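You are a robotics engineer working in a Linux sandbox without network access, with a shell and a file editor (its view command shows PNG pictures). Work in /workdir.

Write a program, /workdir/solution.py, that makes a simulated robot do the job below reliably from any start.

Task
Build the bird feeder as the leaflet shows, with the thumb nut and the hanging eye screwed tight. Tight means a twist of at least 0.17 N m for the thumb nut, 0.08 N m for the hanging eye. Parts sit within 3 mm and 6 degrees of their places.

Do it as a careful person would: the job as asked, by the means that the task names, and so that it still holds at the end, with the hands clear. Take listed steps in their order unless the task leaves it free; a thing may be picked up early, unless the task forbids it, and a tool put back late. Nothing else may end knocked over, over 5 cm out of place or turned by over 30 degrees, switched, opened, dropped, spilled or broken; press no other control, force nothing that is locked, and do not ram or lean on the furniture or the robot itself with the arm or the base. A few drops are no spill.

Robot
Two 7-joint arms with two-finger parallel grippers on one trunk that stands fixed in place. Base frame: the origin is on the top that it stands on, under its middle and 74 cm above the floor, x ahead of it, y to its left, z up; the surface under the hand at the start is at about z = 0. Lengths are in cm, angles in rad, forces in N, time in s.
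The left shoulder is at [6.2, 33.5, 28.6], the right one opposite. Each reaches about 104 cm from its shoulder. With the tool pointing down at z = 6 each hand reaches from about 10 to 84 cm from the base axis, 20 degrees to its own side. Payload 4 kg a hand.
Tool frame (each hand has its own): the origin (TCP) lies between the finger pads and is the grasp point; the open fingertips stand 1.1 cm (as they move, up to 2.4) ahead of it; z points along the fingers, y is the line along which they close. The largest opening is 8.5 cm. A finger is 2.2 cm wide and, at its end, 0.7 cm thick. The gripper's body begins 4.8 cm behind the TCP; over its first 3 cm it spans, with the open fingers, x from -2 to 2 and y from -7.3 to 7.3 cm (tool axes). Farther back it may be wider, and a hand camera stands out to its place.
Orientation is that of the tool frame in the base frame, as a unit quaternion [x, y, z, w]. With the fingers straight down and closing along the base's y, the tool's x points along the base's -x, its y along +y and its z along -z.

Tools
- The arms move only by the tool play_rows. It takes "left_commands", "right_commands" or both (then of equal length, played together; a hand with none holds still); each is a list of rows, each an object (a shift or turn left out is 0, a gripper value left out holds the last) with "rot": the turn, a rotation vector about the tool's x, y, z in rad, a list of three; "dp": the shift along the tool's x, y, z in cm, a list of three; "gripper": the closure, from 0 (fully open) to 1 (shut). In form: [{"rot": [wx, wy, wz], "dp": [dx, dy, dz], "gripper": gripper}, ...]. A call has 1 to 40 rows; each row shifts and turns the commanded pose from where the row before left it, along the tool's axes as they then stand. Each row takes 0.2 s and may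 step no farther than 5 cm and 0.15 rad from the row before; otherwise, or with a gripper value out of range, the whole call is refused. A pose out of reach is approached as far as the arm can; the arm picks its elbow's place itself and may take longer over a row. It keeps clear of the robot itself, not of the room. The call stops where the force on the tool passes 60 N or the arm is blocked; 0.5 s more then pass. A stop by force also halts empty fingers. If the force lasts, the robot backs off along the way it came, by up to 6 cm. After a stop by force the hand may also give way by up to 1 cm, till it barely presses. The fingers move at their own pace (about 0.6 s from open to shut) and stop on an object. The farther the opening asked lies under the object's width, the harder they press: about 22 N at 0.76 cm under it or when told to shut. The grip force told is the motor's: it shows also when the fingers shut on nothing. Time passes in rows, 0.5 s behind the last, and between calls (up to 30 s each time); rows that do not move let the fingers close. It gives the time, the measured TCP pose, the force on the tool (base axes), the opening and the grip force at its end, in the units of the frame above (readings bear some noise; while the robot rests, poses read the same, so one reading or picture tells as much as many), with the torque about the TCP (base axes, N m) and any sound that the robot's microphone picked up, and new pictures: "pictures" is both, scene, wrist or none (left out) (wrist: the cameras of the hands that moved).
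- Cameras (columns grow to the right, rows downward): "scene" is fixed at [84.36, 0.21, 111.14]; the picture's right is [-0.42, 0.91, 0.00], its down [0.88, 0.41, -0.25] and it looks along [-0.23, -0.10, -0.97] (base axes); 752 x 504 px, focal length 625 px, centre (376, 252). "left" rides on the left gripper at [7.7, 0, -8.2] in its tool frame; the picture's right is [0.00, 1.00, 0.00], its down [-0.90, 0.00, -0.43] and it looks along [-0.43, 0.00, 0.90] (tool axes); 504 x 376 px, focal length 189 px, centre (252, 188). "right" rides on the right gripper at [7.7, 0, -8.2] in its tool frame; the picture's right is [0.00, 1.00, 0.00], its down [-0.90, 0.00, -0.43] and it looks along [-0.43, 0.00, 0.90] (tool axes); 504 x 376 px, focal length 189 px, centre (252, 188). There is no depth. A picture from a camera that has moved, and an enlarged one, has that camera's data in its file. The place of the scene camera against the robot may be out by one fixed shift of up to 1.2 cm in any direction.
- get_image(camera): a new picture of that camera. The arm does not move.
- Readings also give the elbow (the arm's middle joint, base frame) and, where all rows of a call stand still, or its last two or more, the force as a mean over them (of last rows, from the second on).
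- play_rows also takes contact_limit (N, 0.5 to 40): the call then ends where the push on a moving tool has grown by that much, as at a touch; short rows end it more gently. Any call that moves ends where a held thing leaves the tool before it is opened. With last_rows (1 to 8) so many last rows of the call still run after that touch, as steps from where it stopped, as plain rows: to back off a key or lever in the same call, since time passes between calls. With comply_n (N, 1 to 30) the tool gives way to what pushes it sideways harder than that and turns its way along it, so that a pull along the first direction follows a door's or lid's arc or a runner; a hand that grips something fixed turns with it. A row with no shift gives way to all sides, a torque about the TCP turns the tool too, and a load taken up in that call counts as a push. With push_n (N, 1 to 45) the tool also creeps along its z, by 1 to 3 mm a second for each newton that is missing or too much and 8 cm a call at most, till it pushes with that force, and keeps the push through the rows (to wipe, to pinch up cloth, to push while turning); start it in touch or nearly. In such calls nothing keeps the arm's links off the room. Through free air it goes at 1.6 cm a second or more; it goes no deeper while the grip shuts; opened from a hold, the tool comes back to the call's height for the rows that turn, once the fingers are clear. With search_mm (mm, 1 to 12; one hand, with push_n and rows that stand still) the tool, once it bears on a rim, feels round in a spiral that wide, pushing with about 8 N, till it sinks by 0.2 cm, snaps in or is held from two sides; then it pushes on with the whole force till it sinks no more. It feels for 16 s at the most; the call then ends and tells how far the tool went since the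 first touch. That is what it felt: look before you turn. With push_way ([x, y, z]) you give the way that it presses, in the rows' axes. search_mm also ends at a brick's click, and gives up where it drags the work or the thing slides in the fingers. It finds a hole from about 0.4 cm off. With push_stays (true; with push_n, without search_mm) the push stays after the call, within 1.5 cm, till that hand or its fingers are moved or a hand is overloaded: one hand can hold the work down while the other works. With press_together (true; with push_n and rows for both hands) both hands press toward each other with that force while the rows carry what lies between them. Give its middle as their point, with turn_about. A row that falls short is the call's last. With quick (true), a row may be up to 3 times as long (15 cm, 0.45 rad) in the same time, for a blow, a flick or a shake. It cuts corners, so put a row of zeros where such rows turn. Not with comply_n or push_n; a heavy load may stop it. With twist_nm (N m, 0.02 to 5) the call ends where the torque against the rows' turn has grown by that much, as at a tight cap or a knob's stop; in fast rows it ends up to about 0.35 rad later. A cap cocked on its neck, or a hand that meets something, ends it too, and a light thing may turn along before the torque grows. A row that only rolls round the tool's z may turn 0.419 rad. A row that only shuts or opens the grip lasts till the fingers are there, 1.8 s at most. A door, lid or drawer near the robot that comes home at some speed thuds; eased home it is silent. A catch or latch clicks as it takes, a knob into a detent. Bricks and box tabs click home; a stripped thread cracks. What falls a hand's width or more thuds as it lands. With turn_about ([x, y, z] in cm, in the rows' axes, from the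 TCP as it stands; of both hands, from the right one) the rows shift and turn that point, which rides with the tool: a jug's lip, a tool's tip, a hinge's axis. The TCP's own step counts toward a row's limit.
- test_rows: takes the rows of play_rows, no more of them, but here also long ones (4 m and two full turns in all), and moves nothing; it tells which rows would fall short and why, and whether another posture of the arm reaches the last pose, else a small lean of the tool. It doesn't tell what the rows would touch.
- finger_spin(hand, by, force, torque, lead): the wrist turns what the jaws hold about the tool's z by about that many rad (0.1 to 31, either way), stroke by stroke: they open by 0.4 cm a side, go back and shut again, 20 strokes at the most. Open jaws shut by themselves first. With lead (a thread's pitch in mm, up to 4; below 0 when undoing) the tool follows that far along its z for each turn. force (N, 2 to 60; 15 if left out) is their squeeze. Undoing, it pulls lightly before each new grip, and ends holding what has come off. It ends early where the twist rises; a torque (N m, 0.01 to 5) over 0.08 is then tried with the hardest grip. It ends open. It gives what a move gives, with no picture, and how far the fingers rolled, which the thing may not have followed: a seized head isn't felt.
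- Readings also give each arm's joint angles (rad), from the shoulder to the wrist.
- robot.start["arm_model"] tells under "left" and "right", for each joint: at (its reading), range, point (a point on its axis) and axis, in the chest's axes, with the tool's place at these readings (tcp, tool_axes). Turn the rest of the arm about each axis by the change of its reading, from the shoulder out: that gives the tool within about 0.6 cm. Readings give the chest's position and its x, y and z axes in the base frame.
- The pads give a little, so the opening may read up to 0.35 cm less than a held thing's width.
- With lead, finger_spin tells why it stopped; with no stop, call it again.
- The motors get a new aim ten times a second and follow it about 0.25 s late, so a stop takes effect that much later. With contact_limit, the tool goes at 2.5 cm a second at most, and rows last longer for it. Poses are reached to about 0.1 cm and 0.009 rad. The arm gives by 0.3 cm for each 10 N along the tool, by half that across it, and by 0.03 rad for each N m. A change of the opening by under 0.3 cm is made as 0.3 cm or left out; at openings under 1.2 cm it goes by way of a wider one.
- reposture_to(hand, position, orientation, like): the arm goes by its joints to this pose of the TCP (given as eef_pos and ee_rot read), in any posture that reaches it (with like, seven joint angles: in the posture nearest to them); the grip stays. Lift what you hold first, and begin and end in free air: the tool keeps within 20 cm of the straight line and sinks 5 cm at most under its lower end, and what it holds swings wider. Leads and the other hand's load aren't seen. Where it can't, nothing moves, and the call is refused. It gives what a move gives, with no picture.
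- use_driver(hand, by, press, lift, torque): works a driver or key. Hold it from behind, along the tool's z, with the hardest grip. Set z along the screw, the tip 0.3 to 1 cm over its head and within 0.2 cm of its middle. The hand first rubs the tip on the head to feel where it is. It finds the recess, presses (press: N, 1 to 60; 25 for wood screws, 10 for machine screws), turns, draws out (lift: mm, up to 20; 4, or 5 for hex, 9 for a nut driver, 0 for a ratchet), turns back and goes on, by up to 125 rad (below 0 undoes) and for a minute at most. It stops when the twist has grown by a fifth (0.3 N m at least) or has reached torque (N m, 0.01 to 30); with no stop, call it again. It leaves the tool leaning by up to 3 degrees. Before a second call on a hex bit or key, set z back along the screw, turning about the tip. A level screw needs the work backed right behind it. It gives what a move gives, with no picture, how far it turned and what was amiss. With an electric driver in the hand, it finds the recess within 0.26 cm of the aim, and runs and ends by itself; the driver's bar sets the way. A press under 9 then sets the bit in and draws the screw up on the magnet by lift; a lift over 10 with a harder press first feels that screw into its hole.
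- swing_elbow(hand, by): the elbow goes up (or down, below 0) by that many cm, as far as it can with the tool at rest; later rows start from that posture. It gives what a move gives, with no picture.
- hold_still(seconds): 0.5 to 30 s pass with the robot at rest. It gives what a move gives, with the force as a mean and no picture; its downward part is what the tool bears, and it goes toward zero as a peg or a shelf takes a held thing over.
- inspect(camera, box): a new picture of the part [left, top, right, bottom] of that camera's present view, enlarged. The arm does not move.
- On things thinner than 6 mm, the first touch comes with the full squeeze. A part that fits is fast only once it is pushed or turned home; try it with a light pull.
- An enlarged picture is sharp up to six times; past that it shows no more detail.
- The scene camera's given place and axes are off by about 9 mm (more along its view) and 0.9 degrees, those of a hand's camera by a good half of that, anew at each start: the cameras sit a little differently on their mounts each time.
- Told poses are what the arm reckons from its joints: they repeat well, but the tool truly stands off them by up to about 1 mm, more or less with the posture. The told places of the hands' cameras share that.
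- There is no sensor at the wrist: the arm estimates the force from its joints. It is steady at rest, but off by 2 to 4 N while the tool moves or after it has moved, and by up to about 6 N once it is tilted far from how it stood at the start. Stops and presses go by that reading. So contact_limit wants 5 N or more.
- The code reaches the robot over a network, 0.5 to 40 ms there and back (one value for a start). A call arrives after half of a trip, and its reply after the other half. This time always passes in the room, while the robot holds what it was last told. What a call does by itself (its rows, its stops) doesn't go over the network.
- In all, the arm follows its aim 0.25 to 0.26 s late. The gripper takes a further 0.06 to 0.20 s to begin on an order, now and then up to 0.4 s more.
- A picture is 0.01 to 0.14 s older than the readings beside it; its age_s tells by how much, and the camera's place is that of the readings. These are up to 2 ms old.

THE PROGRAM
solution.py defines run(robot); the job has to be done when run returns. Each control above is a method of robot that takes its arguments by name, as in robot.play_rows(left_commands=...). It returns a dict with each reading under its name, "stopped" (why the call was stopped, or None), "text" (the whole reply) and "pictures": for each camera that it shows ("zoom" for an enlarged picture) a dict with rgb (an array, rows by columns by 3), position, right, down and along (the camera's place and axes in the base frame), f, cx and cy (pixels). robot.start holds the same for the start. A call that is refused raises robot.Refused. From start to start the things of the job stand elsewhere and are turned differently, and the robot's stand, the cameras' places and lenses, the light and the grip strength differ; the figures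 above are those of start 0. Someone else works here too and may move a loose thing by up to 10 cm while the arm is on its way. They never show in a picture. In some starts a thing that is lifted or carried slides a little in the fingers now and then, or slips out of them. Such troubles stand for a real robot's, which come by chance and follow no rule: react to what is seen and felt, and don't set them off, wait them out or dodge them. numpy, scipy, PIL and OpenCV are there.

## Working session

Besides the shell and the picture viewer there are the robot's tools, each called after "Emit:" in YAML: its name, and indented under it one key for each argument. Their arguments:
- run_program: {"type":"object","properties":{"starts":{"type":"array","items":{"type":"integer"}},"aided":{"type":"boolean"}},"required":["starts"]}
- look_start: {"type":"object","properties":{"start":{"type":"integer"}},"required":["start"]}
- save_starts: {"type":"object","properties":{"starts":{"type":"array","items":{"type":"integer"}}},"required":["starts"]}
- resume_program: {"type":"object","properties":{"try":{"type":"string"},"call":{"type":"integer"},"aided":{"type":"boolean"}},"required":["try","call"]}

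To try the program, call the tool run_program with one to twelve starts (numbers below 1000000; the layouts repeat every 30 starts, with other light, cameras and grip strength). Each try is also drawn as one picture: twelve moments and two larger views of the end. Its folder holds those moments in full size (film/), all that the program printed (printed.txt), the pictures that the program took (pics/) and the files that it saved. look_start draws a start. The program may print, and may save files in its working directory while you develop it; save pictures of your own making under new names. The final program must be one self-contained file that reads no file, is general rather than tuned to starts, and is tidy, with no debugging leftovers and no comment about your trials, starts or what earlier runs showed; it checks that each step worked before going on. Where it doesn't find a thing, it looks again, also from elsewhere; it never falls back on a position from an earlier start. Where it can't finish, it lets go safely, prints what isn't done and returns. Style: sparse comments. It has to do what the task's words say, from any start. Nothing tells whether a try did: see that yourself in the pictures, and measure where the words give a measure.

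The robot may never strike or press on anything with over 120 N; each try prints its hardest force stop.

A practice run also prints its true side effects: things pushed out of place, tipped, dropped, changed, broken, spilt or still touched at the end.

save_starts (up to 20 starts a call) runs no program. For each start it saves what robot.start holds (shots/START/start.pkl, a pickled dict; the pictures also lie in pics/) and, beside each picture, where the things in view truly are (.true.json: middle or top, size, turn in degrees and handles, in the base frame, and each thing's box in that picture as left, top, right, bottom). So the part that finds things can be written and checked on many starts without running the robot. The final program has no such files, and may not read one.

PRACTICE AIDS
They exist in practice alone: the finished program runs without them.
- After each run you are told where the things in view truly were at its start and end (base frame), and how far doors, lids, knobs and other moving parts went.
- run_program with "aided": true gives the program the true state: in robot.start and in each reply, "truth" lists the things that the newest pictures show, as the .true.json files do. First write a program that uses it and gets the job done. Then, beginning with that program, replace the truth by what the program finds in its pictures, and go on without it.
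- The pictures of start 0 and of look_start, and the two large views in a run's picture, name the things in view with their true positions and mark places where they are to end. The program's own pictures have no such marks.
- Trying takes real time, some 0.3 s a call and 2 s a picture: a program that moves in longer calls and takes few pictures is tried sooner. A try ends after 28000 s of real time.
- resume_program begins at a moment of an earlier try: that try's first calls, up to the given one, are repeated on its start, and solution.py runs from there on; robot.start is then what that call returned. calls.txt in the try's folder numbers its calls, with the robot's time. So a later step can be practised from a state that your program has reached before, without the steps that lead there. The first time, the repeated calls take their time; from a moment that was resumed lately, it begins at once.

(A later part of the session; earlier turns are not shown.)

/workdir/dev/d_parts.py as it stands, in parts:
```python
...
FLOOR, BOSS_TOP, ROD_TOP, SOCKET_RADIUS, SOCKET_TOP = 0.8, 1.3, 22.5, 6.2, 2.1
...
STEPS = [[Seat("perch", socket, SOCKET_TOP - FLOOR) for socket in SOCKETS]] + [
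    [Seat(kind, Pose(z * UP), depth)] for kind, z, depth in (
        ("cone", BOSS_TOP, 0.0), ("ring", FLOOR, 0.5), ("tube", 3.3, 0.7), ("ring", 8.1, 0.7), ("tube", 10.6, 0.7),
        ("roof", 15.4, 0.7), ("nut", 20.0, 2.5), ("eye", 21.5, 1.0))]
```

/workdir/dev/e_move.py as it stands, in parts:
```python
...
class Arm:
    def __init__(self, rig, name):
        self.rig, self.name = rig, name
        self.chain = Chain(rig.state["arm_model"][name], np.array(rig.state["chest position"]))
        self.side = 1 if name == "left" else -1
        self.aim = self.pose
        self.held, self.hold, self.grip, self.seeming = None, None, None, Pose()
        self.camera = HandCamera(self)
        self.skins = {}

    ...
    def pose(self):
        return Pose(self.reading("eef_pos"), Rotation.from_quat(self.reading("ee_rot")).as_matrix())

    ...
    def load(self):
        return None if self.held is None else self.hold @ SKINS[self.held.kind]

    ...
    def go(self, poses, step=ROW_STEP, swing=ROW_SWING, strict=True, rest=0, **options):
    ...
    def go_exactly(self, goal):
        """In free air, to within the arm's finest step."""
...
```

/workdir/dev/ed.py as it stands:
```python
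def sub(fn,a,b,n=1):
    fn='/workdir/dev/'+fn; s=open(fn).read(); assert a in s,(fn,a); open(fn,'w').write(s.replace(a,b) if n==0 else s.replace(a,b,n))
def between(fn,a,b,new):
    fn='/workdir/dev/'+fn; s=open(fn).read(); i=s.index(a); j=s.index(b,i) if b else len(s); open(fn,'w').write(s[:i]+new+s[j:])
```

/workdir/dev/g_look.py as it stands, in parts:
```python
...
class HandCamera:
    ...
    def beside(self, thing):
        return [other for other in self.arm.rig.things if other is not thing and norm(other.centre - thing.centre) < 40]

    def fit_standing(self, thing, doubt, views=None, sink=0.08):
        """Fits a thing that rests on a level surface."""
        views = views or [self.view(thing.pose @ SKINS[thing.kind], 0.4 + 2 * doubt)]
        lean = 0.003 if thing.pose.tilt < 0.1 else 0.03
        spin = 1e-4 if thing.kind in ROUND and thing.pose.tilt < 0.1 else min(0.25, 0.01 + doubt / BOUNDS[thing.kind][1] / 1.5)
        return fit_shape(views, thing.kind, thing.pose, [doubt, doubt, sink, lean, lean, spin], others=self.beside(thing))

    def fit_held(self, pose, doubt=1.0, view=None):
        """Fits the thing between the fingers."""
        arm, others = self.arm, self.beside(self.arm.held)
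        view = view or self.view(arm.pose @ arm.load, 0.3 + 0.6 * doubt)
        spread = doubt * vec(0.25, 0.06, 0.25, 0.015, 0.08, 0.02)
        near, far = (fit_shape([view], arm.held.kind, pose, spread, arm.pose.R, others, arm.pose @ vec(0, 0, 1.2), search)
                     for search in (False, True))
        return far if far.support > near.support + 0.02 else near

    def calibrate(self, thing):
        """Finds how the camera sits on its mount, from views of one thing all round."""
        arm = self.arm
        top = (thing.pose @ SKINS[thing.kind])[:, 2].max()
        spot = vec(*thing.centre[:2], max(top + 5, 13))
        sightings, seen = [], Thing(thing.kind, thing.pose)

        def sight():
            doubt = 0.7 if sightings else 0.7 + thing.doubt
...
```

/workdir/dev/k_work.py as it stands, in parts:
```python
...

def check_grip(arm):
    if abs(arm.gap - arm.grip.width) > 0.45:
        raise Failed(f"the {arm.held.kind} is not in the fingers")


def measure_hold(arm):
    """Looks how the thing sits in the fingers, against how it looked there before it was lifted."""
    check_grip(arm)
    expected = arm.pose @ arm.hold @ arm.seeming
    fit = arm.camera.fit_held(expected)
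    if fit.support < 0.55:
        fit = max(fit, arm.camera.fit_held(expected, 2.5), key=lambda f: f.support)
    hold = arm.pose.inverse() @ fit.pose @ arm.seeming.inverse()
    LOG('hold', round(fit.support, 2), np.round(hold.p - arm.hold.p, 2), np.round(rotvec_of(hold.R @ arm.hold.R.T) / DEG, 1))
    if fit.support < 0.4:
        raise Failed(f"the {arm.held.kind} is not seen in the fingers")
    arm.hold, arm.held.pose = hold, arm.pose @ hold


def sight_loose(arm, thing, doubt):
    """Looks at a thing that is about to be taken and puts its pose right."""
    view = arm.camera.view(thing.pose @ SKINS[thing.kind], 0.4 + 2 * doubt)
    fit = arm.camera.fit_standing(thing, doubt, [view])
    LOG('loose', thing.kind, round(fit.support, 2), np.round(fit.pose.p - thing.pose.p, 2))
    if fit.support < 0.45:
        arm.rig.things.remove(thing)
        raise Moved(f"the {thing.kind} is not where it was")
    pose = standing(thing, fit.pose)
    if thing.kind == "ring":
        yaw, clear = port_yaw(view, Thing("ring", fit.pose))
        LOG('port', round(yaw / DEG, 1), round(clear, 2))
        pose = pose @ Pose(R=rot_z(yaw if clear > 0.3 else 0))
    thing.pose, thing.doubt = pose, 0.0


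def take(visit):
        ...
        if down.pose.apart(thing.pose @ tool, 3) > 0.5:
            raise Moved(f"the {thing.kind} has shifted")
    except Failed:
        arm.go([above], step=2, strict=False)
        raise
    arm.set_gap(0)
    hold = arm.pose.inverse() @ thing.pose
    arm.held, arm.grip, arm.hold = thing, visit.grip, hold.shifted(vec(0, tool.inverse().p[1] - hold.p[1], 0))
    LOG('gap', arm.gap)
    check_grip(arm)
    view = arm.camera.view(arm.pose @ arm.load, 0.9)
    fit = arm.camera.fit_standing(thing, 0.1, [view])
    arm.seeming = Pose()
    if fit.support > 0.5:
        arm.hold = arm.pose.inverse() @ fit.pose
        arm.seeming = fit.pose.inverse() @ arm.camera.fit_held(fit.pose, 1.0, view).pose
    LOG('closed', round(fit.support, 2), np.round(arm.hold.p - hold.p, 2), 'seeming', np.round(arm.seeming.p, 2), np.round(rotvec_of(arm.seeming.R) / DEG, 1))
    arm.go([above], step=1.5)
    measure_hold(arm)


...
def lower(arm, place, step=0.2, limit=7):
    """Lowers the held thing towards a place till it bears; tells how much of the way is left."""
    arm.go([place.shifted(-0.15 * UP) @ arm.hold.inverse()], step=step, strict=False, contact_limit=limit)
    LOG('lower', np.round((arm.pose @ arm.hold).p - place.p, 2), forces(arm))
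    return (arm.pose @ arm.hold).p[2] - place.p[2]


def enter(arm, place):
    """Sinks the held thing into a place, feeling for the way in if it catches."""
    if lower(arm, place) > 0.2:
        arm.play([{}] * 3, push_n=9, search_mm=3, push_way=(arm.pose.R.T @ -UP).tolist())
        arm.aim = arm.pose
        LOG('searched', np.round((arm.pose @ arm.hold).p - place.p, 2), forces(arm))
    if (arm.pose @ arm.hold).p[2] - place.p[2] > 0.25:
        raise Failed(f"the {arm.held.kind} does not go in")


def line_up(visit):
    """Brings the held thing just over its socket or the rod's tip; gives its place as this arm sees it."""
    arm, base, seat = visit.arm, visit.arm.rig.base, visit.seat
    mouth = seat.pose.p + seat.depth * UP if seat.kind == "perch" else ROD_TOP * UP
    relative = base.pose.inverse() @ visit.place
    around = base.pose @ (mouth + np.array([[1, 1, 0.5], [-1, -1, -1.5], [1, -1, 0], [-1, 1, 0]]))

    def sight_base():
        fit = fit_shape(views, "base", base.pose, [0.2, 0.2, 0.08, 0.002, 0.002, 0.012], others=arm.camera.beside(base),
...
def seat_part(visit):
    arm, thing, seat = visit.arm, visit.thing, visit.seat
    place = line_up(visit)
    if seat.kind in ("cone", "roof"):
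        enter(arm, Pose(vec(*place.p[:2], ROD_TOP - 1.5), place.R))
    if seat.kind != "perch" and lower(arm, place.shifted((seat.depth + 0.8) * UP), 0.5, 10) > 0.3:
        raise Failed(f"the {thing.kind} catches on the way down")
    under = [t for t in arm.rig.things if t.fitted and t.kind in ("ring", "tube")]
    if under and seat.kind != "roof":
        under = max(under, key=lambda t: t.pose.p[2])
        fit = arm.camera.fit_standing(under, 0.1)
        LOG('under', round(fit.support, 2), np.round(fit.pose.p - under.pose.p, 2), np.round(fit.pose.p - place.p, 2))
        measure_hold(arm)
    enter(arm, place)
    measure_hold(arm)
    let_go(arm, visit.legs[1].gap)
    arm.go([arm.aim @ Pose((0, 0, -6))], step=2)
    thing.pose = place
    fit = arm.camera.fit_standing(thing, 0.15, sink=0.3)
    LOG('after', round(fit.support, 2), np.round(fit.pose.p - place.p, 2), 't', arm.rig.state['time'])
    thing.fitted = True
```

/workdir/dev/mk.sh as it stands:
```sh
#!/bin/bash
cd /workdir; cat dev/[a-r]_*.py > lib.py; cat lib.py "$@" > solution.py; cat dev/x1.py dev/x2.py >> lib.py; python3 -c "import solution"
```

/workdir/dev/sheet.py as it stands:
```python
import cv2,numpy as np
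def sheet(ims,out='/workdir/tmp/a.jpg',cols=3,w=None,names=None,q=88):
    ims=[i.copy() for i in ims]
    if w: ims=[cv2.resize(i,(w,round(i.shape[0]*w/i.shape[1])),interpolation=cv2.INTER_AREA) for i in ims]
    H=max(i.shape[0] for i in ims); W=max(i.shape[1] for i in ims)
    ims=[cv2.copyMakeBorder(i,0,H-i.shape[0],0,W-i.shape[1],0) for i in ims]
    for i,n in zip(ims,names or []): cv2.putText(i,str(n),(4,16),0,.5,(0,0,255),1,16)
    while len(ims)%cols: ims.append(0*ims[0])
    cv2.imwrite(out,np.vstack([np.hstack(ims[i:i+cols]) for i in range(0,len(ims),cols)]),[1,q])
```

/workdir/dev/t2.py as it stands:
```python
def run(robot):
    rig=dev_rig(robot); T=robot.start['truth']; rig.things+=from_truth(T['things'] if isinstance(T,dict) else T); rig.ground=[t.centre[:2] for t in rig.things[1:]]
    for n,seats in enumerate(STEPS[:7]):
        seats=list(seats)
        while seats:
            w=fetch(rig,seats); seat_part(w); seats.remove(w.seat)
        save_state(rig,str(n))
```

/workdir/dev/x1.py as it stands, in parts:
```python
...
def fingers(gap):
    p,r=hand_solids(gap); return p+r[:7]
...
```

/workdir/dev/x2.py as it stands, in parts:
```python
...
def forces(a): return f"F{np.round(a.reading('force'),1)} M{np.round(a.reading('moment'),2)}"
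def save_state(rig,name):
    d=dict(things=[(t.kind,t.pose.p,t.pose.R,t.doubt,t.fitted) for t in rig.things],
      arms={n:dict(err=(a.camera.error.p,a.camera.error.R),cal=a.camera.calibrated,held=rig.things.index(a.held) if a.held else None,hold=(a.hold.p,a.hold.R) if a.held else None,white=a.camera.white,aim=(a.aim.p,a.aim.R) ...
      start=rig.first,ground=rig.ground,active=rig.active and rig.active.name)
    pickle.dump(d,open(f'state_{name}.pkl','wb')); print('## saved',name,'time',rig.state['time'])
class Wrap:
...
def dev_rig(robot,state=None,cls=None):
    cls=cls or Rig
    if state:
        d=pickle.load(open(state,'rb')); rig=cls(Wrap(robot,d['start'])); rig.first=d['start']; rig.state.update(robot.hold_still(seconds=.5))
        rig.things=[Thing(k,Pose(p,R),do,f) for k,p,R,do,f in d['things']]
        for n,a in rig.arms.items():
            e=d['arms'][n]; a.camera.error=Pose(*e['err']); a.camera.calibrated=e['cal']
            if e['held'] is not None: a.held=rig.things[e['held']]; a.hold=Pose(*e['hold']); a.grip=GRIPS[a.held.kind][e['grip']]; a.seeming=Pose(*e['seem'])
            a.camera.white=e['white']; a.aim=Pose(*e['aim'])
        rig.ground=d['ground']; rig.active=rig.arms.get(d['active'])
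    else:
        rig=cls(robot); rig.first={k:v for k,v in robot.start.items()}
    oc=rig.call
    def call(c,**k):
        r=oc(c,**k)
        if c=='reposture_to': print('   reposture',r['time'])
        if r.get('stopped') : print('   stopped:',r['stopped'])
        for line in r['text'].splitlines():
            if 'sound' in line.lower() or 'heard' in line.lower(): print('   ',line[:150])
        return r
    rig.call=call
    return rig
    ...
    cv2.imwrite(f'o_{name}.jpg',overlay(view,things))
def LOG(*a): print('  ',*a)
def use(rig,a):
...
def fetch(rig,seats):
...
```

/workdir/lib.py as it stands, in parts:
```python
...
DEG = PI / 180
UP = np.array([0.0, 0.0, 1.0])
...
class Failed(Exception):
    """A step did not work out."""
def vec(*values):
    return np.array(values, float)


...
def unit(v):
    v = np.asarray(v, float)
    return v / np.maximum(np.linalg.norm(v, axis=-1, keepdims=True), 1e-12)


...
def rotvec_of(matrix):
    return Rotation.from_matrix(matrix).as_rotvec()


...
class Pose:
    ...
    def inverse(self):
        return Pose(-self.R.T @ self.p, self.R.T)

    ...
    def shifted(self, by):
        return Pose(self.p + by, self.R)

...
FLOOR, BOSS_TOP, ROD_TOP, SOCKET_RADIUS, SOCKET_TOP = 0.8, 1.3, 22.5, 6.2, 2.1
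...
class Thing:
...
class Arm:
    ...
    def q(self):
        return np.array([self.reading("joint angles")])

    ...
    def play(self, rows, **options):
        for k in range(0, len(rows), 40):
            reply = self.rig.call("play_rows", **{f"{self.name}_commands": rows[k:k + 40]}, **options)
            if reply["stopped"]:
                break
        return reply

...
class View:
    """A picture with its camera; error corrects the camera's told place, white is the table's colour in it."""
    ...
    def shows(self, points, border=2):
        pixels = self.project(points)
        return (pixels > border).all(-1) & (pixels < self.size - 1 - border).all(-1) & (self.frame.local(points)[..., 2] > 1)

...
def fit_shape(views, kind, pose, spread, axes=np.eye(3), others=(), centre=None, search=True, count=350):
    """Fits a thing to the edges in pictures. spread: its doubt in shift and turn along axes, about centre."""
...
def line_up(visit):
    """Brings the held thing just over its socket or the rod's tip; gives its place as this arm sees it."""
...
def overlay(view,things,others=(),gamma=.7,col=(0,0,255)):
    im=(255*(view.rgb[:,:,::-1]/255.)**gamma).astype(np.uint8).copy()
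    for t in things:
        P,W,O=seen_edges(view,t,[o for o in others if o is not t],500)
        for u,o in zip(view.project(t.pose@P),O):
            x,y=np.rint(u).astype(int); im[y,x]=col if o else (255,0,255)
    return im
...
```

View /workdir/tmp/a.jpg

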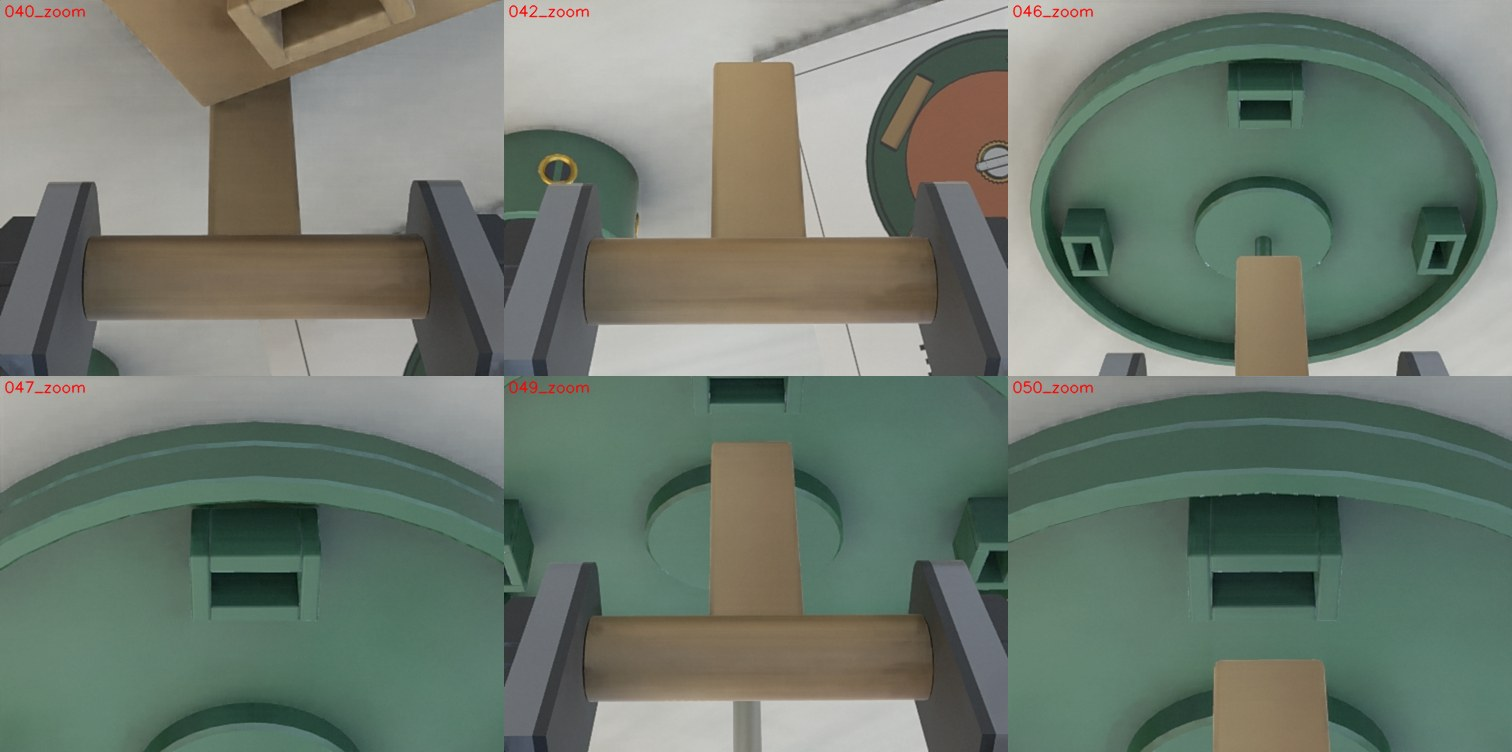

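```bash
cd /workdir/dev; cat >> x2.py <<'EOF'
import inspect as _insp
VIEWS=[0]
def record_views():
    old=HandCamera.view
    def view(s,*a,**k):
        v=old(s,*a,**k); arm=s.arm; VIEWS[0]+=1; st=_insp.stack(0)
        pickle.dump(dict(jpg=cv2.imencode('.jpg',v.rgb,[1,97,cv2.IMWRITE_JPEG_SAMPLING_FACTOR,cv2.IMWRITE_JPEG_SAMPLING_FACTOR_444])[1],told=(v.told.p,v.told.R),f=v.f,mid=v.middle,err=(s.error.p,s.error.R),white=s.white,tool=(arm.pose.p,arm.pose.R),gap=arm.gap,
          things=[(t.kind,t.pose.p,t.pose.R,t.doubt,t.fitted) for t in arm.rig.things],held=arm.rig.things.index(arm.held) if arm.held else None,by=[f.function for f in st[1:4]],time=arm.rig.state['time'],arm=arm.name),open(f'v_{VIEWS[0]:03d}.pkl','wb'))
        return v
    HandCamera.view=view
def recorded(fn):
    d=pickle.load(open(fn,'rb')); p,R=d['told']
    v=View(dict(rgb=cv2.imdecode(d['jpg'],1),position=p,right=R[:,0],down=R[:,1],along=R[:,2],f=d['f'],cx=d['mid'][0]+.5,cy=d['mid'][1]+.5),Pose(*d['err']),d['white'],(Pose(*d['tool']),fingers(d['gap'])))
    v.things=[Thing(k,Pose(p,R),do,f) for k,p,R,do,f in d['things']]; v.held=None if d['held'] is None else v.things[d['held']]; v.by=d['by']; v.tool=Pose(*d['tool']); v.time=d['time']; v.gap=d['gap']
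    return v
EOF
cat > /tmp/e.py <<'EOF'
from ed import *
sub('x2.py','    cls=cls or Rig\n','    cls=cls or Rig; record_views()\n')
sub('x2.py',"seem=(a.seeming.p,a.seeming.R),","")
sub('x2.py',"; a.seeming=Pose(*e['seem'])","")
sub('x2.py',"print('   stopped:',r['stopped'])","print('   stopped:',r['stopped'][:r['stopped'].find('; the commanded')].replace('the force on the tool changed by as much as was asked','touch')[11:])")
sub('x2.py',"def LOG(*a): print('  ',*a)","def LOG(*a): print('  ',*a,f'#{VIEWS[0]}')")
sub('e_move.py','self.held, self.hold, self.grip, self.seeming = None, None, None, Pose()','self.held, self.hold, self.grip = None, None, None')
between('g_look.py','    def fit_held(','    def calibrate','''    def fit_held(self, view=None):
        """Fits the thing between the fingers, as near as may be to where it sat before."""
        arm, others = self.arm, self.beside(self.arm.held)
        view = view or self.view(arm.pose @ arm.load, 0.9)

        def fit(doubt):
            spread = doubt * vec(0.25, 0.06, 0.25, 0.015, 0.08, 0.02)
            return fit_shape([view], arm.held.kind, arm.pose @ arm.hold, spread, arm.pose.R, others, arm.pose @ vec(0, 0, 1.2), doubt > 0.5)

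        best = fit(0.1)
        for doubt in (1.0, 2.5):
            if best.support < 0.8:
                loose = fit(doubt)
                best = loose if loose.support > best.support + 0.06 else best
        return best

''')
between('k_work.py','def measure_hold','def sight_loose','''def measure_hold(arm, view=None):
    """Looks how the thing sits in the fingers."""
    check_grip(arm)
    fit = arm.camera.fit_held(view)
    hold = arm.pose.inverse() @ fit.pose
    LOG('hold', round(fit.support, 2), np.round(hold.p - arm.hold.p, 2), np.round(rotvec_of(hold.R @ arm.hold.R.T) / DEG, 1))
    if fit.support < 0.4:
        raise Failed(f"the {arm.held.kind} is not seen in the fingers")
    arm.hold, arm.held.pose = hold, fit.pose


''')
between('k_work.py',"    LOG('gap', arm.gap)","    arm.go([above], step=1.5)",'''    check_grip(arm)
    fit = arm.camera.fit_standing(thing, 0.1, [arm.camera.view(arm.pose @ arm.load, 0.9)])
    if fit.support > 0.5:
        arm.hold = arm.pose.inverse() @ fit.pose
    LOG('closed', arm.gap, round(fit.support, 2), np.round(arm.hold.p - hold.p, 2))
''')
between('k_work.py','def enter(arm, place):','def line_up','''def enter(arm, place, across):
    """Sinks the held thing into a place; where it bears on the rim, tries again a little to either side."""
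    across = unit(across * vec(1, 1, 0))
    for k, side in [(0, 0), (1, 0), (-1, 0), (2, 0), (-2, 0), (0, 1), (0, -1), (3, 0), (-3, 0)]:
        aim = place.shifted(0.1 * (k * across + side * np.cross(UP, across)))
        if k or side:
            arm.go([arm.aim.shifted(0.4 * UP)])
            arm.go_exactly(aim.shifted((left + 0.3) * UP) @ arm.hold.inverse())
        left = lower(arm, aim)
        if left < 0.25:
            return
    raise Failed(f"the {arm.held.kind} does not go in")


''')
sub('k_work.py','enter(arm, Pose(vec(*place.p[:2], ROD_TOP - 1.5), place.R))','enter(arm, Pose(vec(*place.p[:2], ROD_TOP - 1.5), place.R), arm.pose.R[:, 0])')
sub('k_work.py','    enter(arm, place)\n','    enter(arm, place, arm.pose.R[:, 0])\n')
EOF
python3 - < /tmp/e.py; ./mk.sh dev/x1.py dev/x2.py dev/t2.py
```

```text
(no output)
```

Emit:
run_program:
  starts: [3]
  aided: true

```text
start 3: the program ran to its end; ended at 382 s after 302 calls; force stops 0; side effects: none; picture: runs/018_start3/film.png
truly, at the start (base frame, cm): feeder base middle [47.3, -4.4, 11.3], turned -56.0 degrees; perch middle [67.9, -10.3, 2.3], turned -130.0 degrees; perch middle [73.2, -40.8, 2.3], turned -137.0 degrees; perch middle [66.6, -29.7, 2.3], turned 136.0 degrees; perch middle [56.3, -25.9, 2.3], turned -73.0 degrees; seed cone middle [59.3, 8.1, 1.4], turned 108.0 degrees; port ring middle [44.9, 22.6, 1.6], turned 94.0 degrees; seed tube middle [22.1, -11.4, 2.8], turned -65.0 degrees; port ring middle [41.3, -23.6, 1.6], turned 92.0 degrees; seed tube middle [23.2, -0.3, 2.8], turned -78.0 degrees; feeder roof middle [84.4, -28.3, 2.3], turned 34.0 degrees; thumb nut middle [44.4, 11.1, 0.8], turned -175.0 degrees; hanging eye middle [57.4, -13.6, 0.8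], turned 165.0 degrees; leaflet middle [57.2, -50.0, 13.3], turned 134.0 degrees; perch holder middle [65.2, -20.2, 1.1], turned 136.0 degrees
truly, at the end (base frame, cm): feeder base middle [47.3, -4.4, 11.3], turned -56.0 degrees; perch middle [41.2, -3.1, 3.1], turned -101.0 degrees; perch middle [48.5, 1.7, 3.1], turned 169.0 degrees; perch middle [46.1, -10.5, 3.1], turned 169.0 degrees; perch middle [53.4, -5.5, 3.1], turned -101.0 degrees; seed cone middle [47.2, -4.4, 2.9], turned 114.0 degrees; port ring middle [47.3, -4.3, 9.7], turned 34.0 degrees; seed tube middle [47.3, -4.3, 6.0], turned 20.0 degrees; port ring middle [47.3, -4.4, 2.4], turned -145.0 degrees; seed tube middle [47.3, -4.3, 13.3], turned -56.0 degrees; feeder roof middle [47.2, -4.4, 17.6], turned 26.0 degrees; thumb nut middle [44.4, 11.1, 0.8], turned -175.0 degrees; hanging eye middle [57.4, -13.6, 0.8], turned 165.0 degrees; perch holder middle [65.2, -20.2, 1.1], turned 136.0 degrees
 0. ] #81
   stopped: row 7 (right hand): touch
   lower [0.08 0.18 0.6 ] F[ 2.5 -2.   2.9] M[ 0.28  0.65 -0.23] #81
   lower [ 0.05 -0.07 -0.03] F[ 2.5 -3.6  3.9] M[0.26 0.71 0.07] #81
   hold 0.88 [ 0.05  0.04 -0.04] [0.  0.1 0.1] #82
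   after 0.85 [ 0.01 -0.01 -0.03] t 286.1 #83
## saved 3 time 286.1
ring right [45. 23.  2.]
   loose ring 0.68 [ 0.05 -0.08 -0.18] #84
   port -0.2 1.0 #84
   loose ring 0.64 [-0.01  0.01 -0.08] #85
   port 0.3 1.0 #85
   closed 5.88 0.67 [ 0.08 -0.11  0.09] #86
   hold 0.67 [0.03 0.01 0.  ] [-0.   0.1  0. ] #87
   base 0.9 [ 0.017  0.002 -0.054] [0.002  0.0017] #89
   hold 0.67 [-0.01  0.   -0.01] [-0. -0.  0.] #90
   base 0.9 [ 0.023 -0.005 -0.05 ] [0.0023 0.0014] #91
   lower [ 0.03 -0.12 -0.03] F[ 1.7 -2.5 -0.3] M[ 0.24  0.38 -0.13] #91
   under 0.8 [-0.02  0.04 -0.05] [-0.04  0.04 -4.83] #92
   hold 0.53 [-0.01  0.04  0.08] [0.  0.7 0.1] #93
   lower [ 0.08 -0.07 -0.08] F[ 2.7 -0.1  1.3] M[ 0.16  0.41 -0.29] #93
   hold 0.56 [-0.01 -0.04 -0.05] [ 0.   0.3 -0.1] #94
   after 0.7 [ 0.02 -0.02 -0.06] t 317.6 #95
## saved 4 time 317.6
tube right [23. -0.  3.]
   loose tube 0.68 [-0.04 -0.03 -0.08] #96
   loose tube 0.61 [ 0.05 -0.06 -0.02] #97
   closed 4.83 0.65 [ 0.06 -0.02 -0.03] #98
   hold 0.73 [ 0.02 -0.    0.03] [ 0. -0. -0.] #99
   base 0.87 [ 0.009 -0.044 -0.025] [0.0001 0.0017] #101
   hold 0.7 [-0.02 -0.   -0.01] [ 0.  -0.1 -0. ] #102
   base 0.87 [ 0.03  -0.058 -0.06 ] [0.0002 0.0017] #103
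   lower [-0.07  0.03 -0.12] F[ 2.1 -1.2 -0.8] M[ 0.13  0.42 -0.01] #103
   under 0.31 [ 0.03 -0.   -0.03] [ 0.    0.06 -2.52] #104
   hold 0.84 [ 0.03  0.03 -0.05] [-0.   0.2  0.1] #105
   lower [-0.02  0.11  0.03] F[ 1.8 -3.4  4.4] M[ 0.5   0.57 -0.04] #105
   hold 0.81 [ 0.01 -0.    0.02] [ 0.  -0.1 -0. ] #106
   after 0.81 [-0.01  0.09 -0.05] t 346.3 #107
## saved 5 time 346.3
roof right [ 84. -28.   3.]
   loose roof 0.95 [-0.    0.   -0.17] #108
   loose roof 0.93 [ 0.    0.01 -0.15] #109
   closed 2.31 0.93 [-0.03 -0.03  0.15] #110
   hold 0.93 [-0.03 -0.01  0.04] [ 0.1 -0.1  0. ] #111
   base 0.74 [-0.03   0.02  -0.019] [0.0011 0.0003] #113
   hold 0.95 [ 0.02 -0.01  0.01] [0.  0.1 0. ] #114
   lower [-0.05 -0.01 -0.28] F[ 1.2 -1.3  2.2] M[-0.06  0.23  0.14] #114
   lower [-0.01 -0.06 -0.2 ] F[ 2.4 -1.2  1.7] M[0.17 0.49 0.13] #114
   lower [-0.04 -0.06 -0.11] F[ 2.9 -2.3  4.3] M[0.44 0.67 0.13] #114
   hold 0.94 [0.01 0.   0.  ] [-0.  0. -0.] #115
   after 0.95 [-0.04 -0.06 -0.14] t 381.6 #116
## saved 6 time 381.6
```

```bash
cd /workdir; head -n 98 runs/018_start3/printed.txt | cut -c1-110
```

```text
   reposture 26.9
cal right 0.4 [-0.44  -0.394 -0.463] [ 0.045 -0.174  0.169] [47.188 -4.387  0.   ] yaw -55.93 tilt [0. 0.] [17
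perch right [ 56. -26.   4.]
   reposture 58.5
   loose perch 0.95 [ 0.02 -0.01 -0.07] #12
   loose perch 0.92 [-0.   -0.02 -0.09] #13
   closed 5.0 0.93 [0.02 0.01 0.09] #14
   hold 0.74 [-0.05  0.01  0.02] [-0.  -0.6  0. ] #15
   base 0.77 [ 0.025  0.    -0.034] [ 0.0002 -0.    ] #17
   hold 0.78 [0.03 0.01 0.  ] [-0.   0.1  0. ] #18
   base 0.75 [ 0.021 -0.001 -0.04 ] [ 0.0003 -0.    ] #19
   lower [ 0.09  0.02 -0.04] F[ 1.7 -1.3  4.6] M[0.14 0.22 0.3 ] #19
   hold 0.77 [ 0.01  0.   -0.02] [ 0.  0. -0.] #20
   after 0.85 [ 0.08  0.   -0.06] t 81.8 #21
perch right [ 68. -10.   4.]
   loose perch 0.91 [-0.07 -0.03 -0.1 ] #22
   loose perch 0.75 [ 0.02 -0.01 -0.09] #23
   closed 5.0 0.75 [0.01 0.07 0.09] #24
   hold 0.81 [-0.02  0.    0.01] [-0.  -0.4  0. ] #25
   base 0.77 [ 0.062 -0.03  -0.025] [0.0008 0.0002] #27
   hold 0.73 [-0.01 -0.    0.01] [-0.  -0.1  0. ] #28
   base 0.77 [ 0.063 -0.012 -0.016] [0.0012 0.0006] #29
   lower [ 0.06  0.07 -0.08] F[ 1.9 -0.4  5.5] M[0.07 0.66 0.  ] #29
   hold 0.61 [ 0.4  -0.04 -0.17] [ 0.3  6.2 -0.5] #30
   after 0.9 [-0.02  0.08 -0.05] t 110.4 #31
perch right [ 73. -41.   4.]
   loose perch 0.87 [-0.04  0.   -0.08] #32
   loose perch 0.71 [ 0.01  0.02 -0.1 ] #33
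   closed 4.97 0.6 [ 0.13  0.05 -0.03] #34
   hold 0.7 [-0.05  0.    0.05] [ 0.  -1.4  0.1] #35
   base 0.71 [-0.031 -0.025 -0.038] [ 0.0004 -0.0002] #37
   hold 0.78 [-0.08 -0.01  0.04] [-0.7  0.3 -0.6] #38
   base 0.72 [-0.036 -0.027 -0.04 ] [ 0.0003 -0.0002] #39
   lower [ 0.03  0.07 -0.02] F[ 0.7 -1.8  6.7] M[ 0.25  0.42 -0.08] #39
   hold 0.65 [ 0.13  0.04 -0.05] [0.2 2.1 0.1] #40
   after 0.9 [ 0.06  0.07 -0.06] t 141.8 #41
perch right [ 67. -30.   4.]
   loose perch 0.92 [-0.03 -0.01 -0.09] #42
   loose perch 0.85 [ 0.02  0.03 -0.09] #43
   closed 4.97 0.78 [0.02 0.05 0.1 ] #44
   hold 0.82 [0.03 0.05 0.03] [-0.3 -0.5 -0.2] #45
   base 0.72 [ 0.004  0.061 -0.043] [-0.0002  0.0009] #47
   hold 0.77 [-0.03 -0.04  0.01] [-0.1 -0.  -0.3] #48
   base 0.71 [-0.001  0.039  0.006] [0.0004 0.0014] #49
   lower [ 0.03  0.   -0.1 ] F[ 1.3 -0.6  1.7] M[-0.08  0.24  0.25] #49
   hold 0.78 [-0.01  0.   -0.02] [-0.  0.  0.] #50
   after 0.84 [ 0.03 -0.04 -0.07] t 170.7 #51
## saved 0 time 170.7
cone right [59.  8.  1.]
   loose cone 0.94 [-0.05  0.1  -0.16] #52
   loose cone 0.81 [-0.01 -0.05 -0.12] #53
   closed 1.71 0.82 [0.07 0.05 0.1 ] #54
   hold 0.83 [-0.03 -0.02 -0.01] [ 0.1 -0.3 -0.1] #55
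   base 0.86 [ 0.017  0.016 -0.051] [ 0.0008 -0.    ] #57
   hold 0.8 [ 0.03  0.   -0.01] [-0.  0.  0.] #58
   base 0.87 [ 0.016  0.021 -0.061] [ 0.0007 -0.    ] #59
   lower [-0.09 -0.04 -0.18] F[ 2.4 -0.2  4. ] M[-0.48  0.25  0.55] #59
   lower [-0.1  -0.03 -0.  ] F[ 2.5 -0.8  1.1] M[0.03 0.38 0.69] #59
   lower [-0.09 -0.07  0.16] F[ 1.1 -1.4  4.7] M[0.01 0.19 0.41] #59
   hold 0.56 [-0.04  0.01 -0.02] [-0. -0.  0.] #60
   after 0.85 [-0.08 -0.04  0.15] t 206.6 #61
## saved 1 time 206.6
ring right [ 41. -24.   2.]
   loose ring 0.68 [-0.03 -0.03 -0.12] #62
   port -0.1 1.33 #62
   loose ring 0.52 [-0.05 -0.09 -0.12] #63
   port 0.8 1.43 #63
   closed 5.88 0.52 [0.06 0.05 0.11] #64
   hold 0.61 [ 0.02 -0.04  0.02] [ 0.5  0.7 -0.6] #65
   base 0.87 [-0.044  0.045 -0.049] [0.0013 0.0016] #67
   hold 0.58 [ 0.04 -0.01  0.02] [-0.4  0.3  0.5] #68
   base 0.86 [-0.044  0.039 -0.049] [0.0012 0.0013] #69
   lower [ 0.11 -0.11 -0.22] F[ 0.7 -2.3  1.1] M[0.33 0.56 0.22] #69
   lower [ 0.18 -0.14 -0.1 ] F[ 2.6 -2.   3.4] M[ 0.09  0.57 -0.03] #69
   hold 0.58 [-0.07  0.05  0.  ] [-0.7 -0.7  0.9] #70
   after 0.69 [ 0.06 -0.06 -0.07] t 245.8 #71
## saved 2 time 245.8
tube right [ 22. -11.   3.]
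   loose tube 0.65 [-0.04 -0.08 -0.09] #72
   loose tube 0.54 [-0.06  0.01 -0.02] #73
   closed 5.0 0.55 [ 0.09  0.35 -0.05] #74
   hold 0.66 [-0.01  0.   -0.  ] [0.  0.1 0. ] #75
   base 0.88 [-0.005  0.023 -0.016] [0.0012 0.0022] #77
   hold 0.85 [ 0.   -0.05 -0.01] [ 0.1 -0.  -0.3] #78
   base 0.84 [-0.003  0.001 -0.029] [0.0009 0.0013] #79
   lower [ 0.05  0.11 -0.18] F[ 2.9 -0.7  1.4] M[ 0.3   0.8  -0.13] #79
   under 0.48 [ 0.02 -0.07 -0.07] [ 0.03 -0.08 -2.59] #80
   hold 0.84 [0.01 0.   0.03] [-0.  -0.1  0. ] #81
   stopped: row 7 (right hand): touch
   lower [0.08 0.18 0.6 ] F[ 2.5 -2.   2.9] M[ 0.28  0.65 -0.23] #81
   lower [ 0.05 -0.07 -0.03] F[ 2.5 -3.6  3.9] M[0.26 0.71 0.07] #81
   hold 0.88 [ 0.05  0.04 -0.04] [0.  0.1 0.1] #82
   after 0.85 [ 0.01 -0.01 -0.03] t 286.1 #83
## saved 3 time 286.1
ring right [45. 23.  2.]
   loose ring 0.68 [ 0.05 -0.08 -0.18] #84
   port -0.2 1.0 #84
   loose ring 0.64 [-0.01  0.01 -0.08] #85
```

View /workdir/runs/018_start3/film.png

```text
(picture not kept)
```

```bash
cd /workdir/dev; cat > /tmp/e.py <<'EOF'
from ed import *
sub('d_parts.py','("cone", BOSS_TOP, 0.0)','("cone", 1.5, 0.0)')
sub('d_parts.py','("roof", 15.4, 0.7), ("nut", 20.0, 2.5), ("eye", 21.5, 1.0)','("roof", 15.32, 0.7), ("nut", 19.92, 2.58), ("eye", 21.42, 1.08)')
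EOF
python3 - < /tmp/e.py; cat > t3.py <<'EOF'
def run(robot):
    rig=dev_rig(robot,'/workdir/runs/018_start3/state_6.pkl')
    w=fetch(rig,STEPS[7]); a=w.arm; place=line_up(w)
    def st(n): print(n,'t',rig.state['time'],'z',round((a.pose@a.hold).p[2],3),np.round(((a.pose@a.hold).p-place.p)[:2],2),'q7',a.q[0,6],'gap',a.gap,forces(a))
    lower(a,place.shifted(1.0*UP)); st('touch'); measure_hold(a)
    save_state(rig,'nut'); print(a.pose.R[:,2])
    way=np.sign(a.chain.signs[6]); print('sign',a.chain.signs)
    for k in range(3):
        r=a.play([{'rot':[0,0,.25]}]*4,push_n=4); st('roll'); 
    a.camera.view(a.pose@a.load,1)
    for k in range(2):
        r=rig.call('finger_spin',hand=a.name,by=12.6,lead=1.0); st('spin'); print(r['text'][r['text'].find('chest axes'):][60:500]); a.camera.view(a.pose@a.load,1)
EOF
cp ../runs/018_start3/state_6.pkl ../tmp/s6.pkl; ./mk.sh dev/x1.py dev/x2.py dev/t3.py
```

```text
(no output)
```

Emit:
resume_program:
  try: "018_start3"
  call: 302
  aided: true

```text
start 3: the program ran to its end; ended at 538 s after 30 calls; force stops 0; side effects: none; picture: runs/019_start3/film.png
truly, at the start (base frame, cm): feeder base middle [47.3, -4.4, 11.3], turned -56.0 degrees; perch middle [67.9, -10.3, 2.3], turned -130.0 degrees; perch middle [73.2, -40.8, 2.3], turned -137.0 degrees; perch middle [66.6, -29.7, 2.3], turned 136.0 degrees; perch middle [56.3, -25.9, 2.3], turned -73.0 degrees; seed cone middle [59.3, 8.1, 1.4], turned 108.0 degrees; port ring middle [44.9, 22.6, 1.6], turned 94.0 degrees; seed tube middle [22.1, -11.4, 2.8], turned -65.0 degrees; port ring middle [41.3, -23.6, 1.6], turned 92.0 degrees; seed tube middle [23.2, -0.3, 2.8], turned -78.0 degrees; feeder roof middle [84.4, -28.3, 2.3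], turned 34.0 degrees; thumb nut middle [44.4, 11.1, 0.8], turned -175.0 degrees; hanging eye middle [57.4, -13.6, 0.8], turned 165.0 degrees; leaflet middle [57.2, -50.0, 13.3], turned 134.0 degrees; perch holder middle [65.2, -20.2, 1.1], turned 136.0 degrees
truly, at the end (base frame, cm): feeder base middle [47.3, -4.4, 11.3], turned -56.0 degrees; perch middle [41.2, -3.2, 3.1], turned -101.0 degrees; perch middle [48.5, 1.7, 3.1], turned 169.0 degrees; perch middle [46.1, -10.5, 3.1], turned 169.0 degrees; perch middle [53.4, -5.6, 3.1], turned -101.0 degrees; seed cone middle [47.2, -4.4, 2.9], turned 114.0 degrees; port ring middle [47.3, -4.3, 9.7], turned 34.0 degrees; seed tube middle [47.3, -4.3, 6.0], turned 20.0 degrees; port ring middle [47.3, -4.4, 2.4], turned -146.0 degrees; seed tube middle [47.3, -4.4, 13.3], turned -57.0 degrees; feeder roof middle [47.2, -4.4, 17.7], turned 26.0 degrees; thumb nut middle [47.3, -4.4, 20.8], turned 15.0 degrees; hanging eye middle [57.4, -13.6, 0.8], turned 165.0 degrees; perch holder middle [65.2, -20.2, 1.1], turned 136.0 degrees
nut right [44. 11.  1.]
   loose nut 0.62 [ 0.04 -0.03 -0.03] #1
   loose nut 0.59 [ 0.02 -0.03 -0.05] #2
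   closed 2.48 0.51 [0.   0.08 0.05] #3
   hold 0.52 [-0.01 -0.   -0.01] [ 0. -0. -0.] #4
   base 0.53 [ 0.023  0.002 -0.012] [0.0003 0.0007] #6
   hold 0.49 [ 0.01 -0.    0.01] [ 0.  0. -0.] #7
   base 0.56 [ 0.022  0.007 -0.027] [0.0002 0.0008] #8
   lower [-0.03 -0.   -0.14] F[3.2 0.1 1.5] M[0.11 0.01 0.22] #8
touch t 403.6 z 20.751 [-0.03 -0.  ] q7 -0.637 gap 2.48 F[3.2 0.1 1.5] M[0.11 0.01 0.22]
   hold 0.53 [-0.27  0.03  0.37] [0.7 1.5 0. ] #9
## saved nut time 403.6
[-3.99850306e-03 -1.48092706e-04 -9.99991995e-01]
sign [ 1.  1. -1.  1. -1.  1. -1.]
roll t 406.1 z 20.11 [-0.18  0.17] q7 -1.532 gap 2.48 F[4.1 1.8 3.9] M[0.39 0.18 0.17]
roll t 408.1 z 20.111 [0.04 0.25] q7 -2.421 gap 2.48 F[6.  0.2 3.6] M[0.35 0.14 0.24]
roll t 410.1 z 20.121 [0.18 0.08] q7 -3.081 gap 2.48 F[8.6 0.4 1.6] M[0.42 0.27 0.15]
spin t 469.2 z 20.021 [0.11 0.07] q7 -3.053 gap 3.81 F[ 0.8 -0.9  0.9] M[0.06 0.31 0.  ]
0]]
fingers rolled: 12.566
strokes: 5
spin t 537.8 z 19.81 [-0.12 -0.06] q7 -0.34 gap 3.81 F[ 1.3 -1.2  0.2] M[ 0.13  0.19 -0.01]
0]]
fingers rolled: 12.601
strokes: 6
```

```bash
cd /workdir; cat > tmp/o.py <<'EOF'
import sys,glob; sys.path[:0]=['/workdir','/workdir/dev']
from lib import *
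from sheet import *
run=sorted(glob.glob(f'/workdir/runs/{sys.argv[1]}_*'))[0]; cols=int(sys.argv[2]); w=int(sys.argv[3]); ims=[]; names=[]
for k in sys.argv[4:]:
    v=recorded(f'{run}/v_{int(k.strip("+")):03d}.pkl'); T=[t for t in v.things if t.kind not in('trunk','leaflet') and v.shows(t.centre,-150)]
    ims.append(overlay(v,T if k.endswith('+') else [],T,.75)); names.append(k+' '+v.by[0]+f' {v.time:.0f}')
sheet(ims,cols=cols,w=w,names=names)
EOF
python3 tmp/o.py 019 4 400 1 3 4+ 6 8 9+ 10 12
```

```text
(no output)
```

View /workdir/tmp/a.jpg

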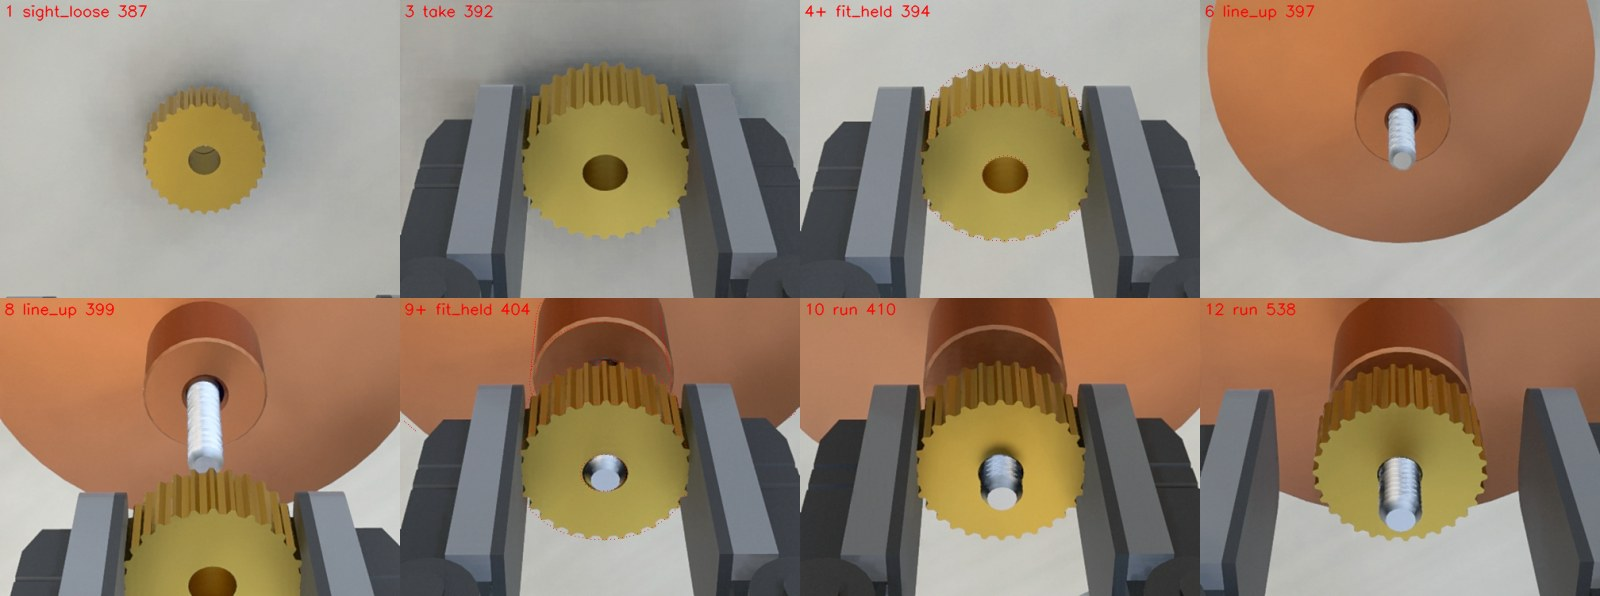

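```bash
cd /workdir; tail -3 runs/019_start3/calls.txt; cat > dev/t3.py <<'EOF'
def run(robot):
    rig=dev_rig(robot,'/workdir/runs/019_start3/state_nut.pkl'); a=rig.arms['right']
    def st(n):
        T=robot.get_image(camera='scene')['truth']; T=T['things'] if isinstance(T,dict) else T
        print(n,'t',rig.state['time'],np.round(a.pose.p,2),'q7',a.q[0,6],'gap',a.gap,forces(a),[(t['name'][-4:],t['yaw'],t['centre']) for t in T if t['name'] in('feeder base','thumb nut')])
    for tq in (None,0.25,0.4,0.8):
        r=rig.call('finger_spin',hand=a.name,by=12.6,lead=1.0,**({'torque':tq} if tq else {})); st(f'spin {tq}'); print(r['text'][r['text'].find('chest axes'):][65:600], r['stopped'])
    print([k for k in r if not k.startswith(('left','right'))])
EOF
dev/mk.sh dev/x1.py dev/x2.py dev/t3.py
```

```text
330 469.3 s inspect
331 537.8 s finger_spin
332 537.8 s inspect
```

Emit:
resume_program:
  try: "019_start3"
  call: 332
  aided: true

```text
start 3: the program ran to its end; ended at 731 s after 9 calls; force stops 0; side effects: none; picture: runs/020_start3/film.png
truly, at the start (base frame, cm): feeder base middle [47.3, -4.4, 11.3], turned -56.0 degrees; perch middle [67.9, -10.3, 2.3], turned -130.0 degrees; perch middle [73.2, -40.8, 2.3], turned -137.0 degrees; perch middle [66.6, -29.7, 2.3], turned 136.0 degrees; perch middle [56.3, -25.9, 2.3], turned -73.0 degrees; seed cone middle [59.3, 8.1, 1.4], turned 108.0 degrees; port ring middle [44.9, 22.6, 1.6], turned 94.0 degrees; seed tube middle [22.1, -11.4, 2.8], turned -65.0 degrees; port ring middle [41.3, -23.6, 1.6], turned 92.0 degrees; seed tube middle [23.2, -0.3, 2.8], turned -78.0 degrees; feeder roof middle [84.4, -28.3, 2.3], turned 34.0 degrees; thumb nut middle [44.4, 11.1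, 0.8], turned -175.0 degrees; hanging eye middle [57.4, -13.6, 0.8], turned 165.0 degrees; leaflet middle [57.2, -50.0, 13.3], turned 134.0 degrees; perch holder middle [65.2, -20.2, 1.1], turned 136.0 degrees
truly, at the end (base frame, cm): feeder base middle [47.3, -4.4, 11.3], turned -57.0 degrees; perch middle [48.6, 1.7, 3.1], turned 168.0 degrees; perch middle [46.1, -10.5, 3.1], turned 168.0 degrees; perch middle [53.4, -5.6, 3.1], turned -102.0 degrees; port ring middle [47.3, -4.3, 9.7], turned 34.0 degrees; seed tube middle [47.3, -4.4, 6.0], turned 19.0 degrees; port ring middle [47.3, -4.4, 2.4], turned -146.0 degrees; feeder roof middle [47.2, -4.4, 17.7], turned 25.0 degrees; thumb nut middle [47.3, -4.4, 20.7], turned 131.0 degrees; hanging eye middle [57.4, -13.6, 0.8], turned 165.0 degrees; perch holder middle [65.2, -20.2, 1.1], turned 136.0 degrees
   stopped: o hard, or the strokes slip, at about 0.49 N 
spin None t 612.4 [47.28 -4.41 22.81] q7 0.442 gap 3.81 F[ 0.4 -0.7  2.4] M[0.06 0.01 0.16] [('base', -56.0, [47.3, -4.4, 11.3]), (' nut', 136.0, [47.3, -4.4, 20.7])]
ingers rolled: 11.641
strokes: 8
stopped: it turns too hard, or the strokes slip, at about 0.49 N m it turns too hard, or the strokes slip, at about 0.49 N m
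   stopped: t the wrist rose to the torque asked fo
spin 0.25 t 627.9 [47.33 -4.4  22.77] q7 -0.967 gap 3.67 F[ 0.5 -0.3  2.2] M[0.06 0.22 0.08] [('base', -56.0, [47.3, -4.4, 11.3]), (' nut', 135.0, [47.3, -4.4, 20.7])]
ingers rolled: 1.239
strokes: 3
stopped: the twist at the wrist rose to the torque asked for the twist at the wrist rose to the torque asked for
   stopped: t the wrist rose to the torque asked fo
spin 0.4 t 689.1 [47.22 -4.33 22.86] q7 -0.976 gap 3.67 F[-0.3 -1.7  2.8] M[ 0.14 -0.07  0.14] [('base', -56.0, [47.3, -4.4, 11.3]), (' nut', 132.0, [47.3, -4.4, 20.7])]
ingers rolled: 8.954
strokes: 6
stopped: the twist at the wrist rose to the torque asked for the twist at the wrist rose to the torque asked for
   stopped: o hard, or the strokes slip, at about 0.54 N 
spin 0.8 t 730.6 [47.27 -4.36 22.9 ] q7 -1.21 gap 3.6 F[ 0.8 -1.2  0.6] M[ 0.11  0.3  -0.19] [('base', -57.0, [47.3, -4.4, 11.3]), (' nut', 131.0, [47.3, -4.4, 20.7])]
ingers rolled: 6.004
strokes: 5
stopped: it turns too hard, or the strokes slip, at about 0.54 N m it turns too hard, or the strokes slip, at about 0.54 N m
['stopped', 'text', 'time', 'chest position', 'chest axes', 'fingers rolled', 'strokes', 'truth', 'pictures']
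```

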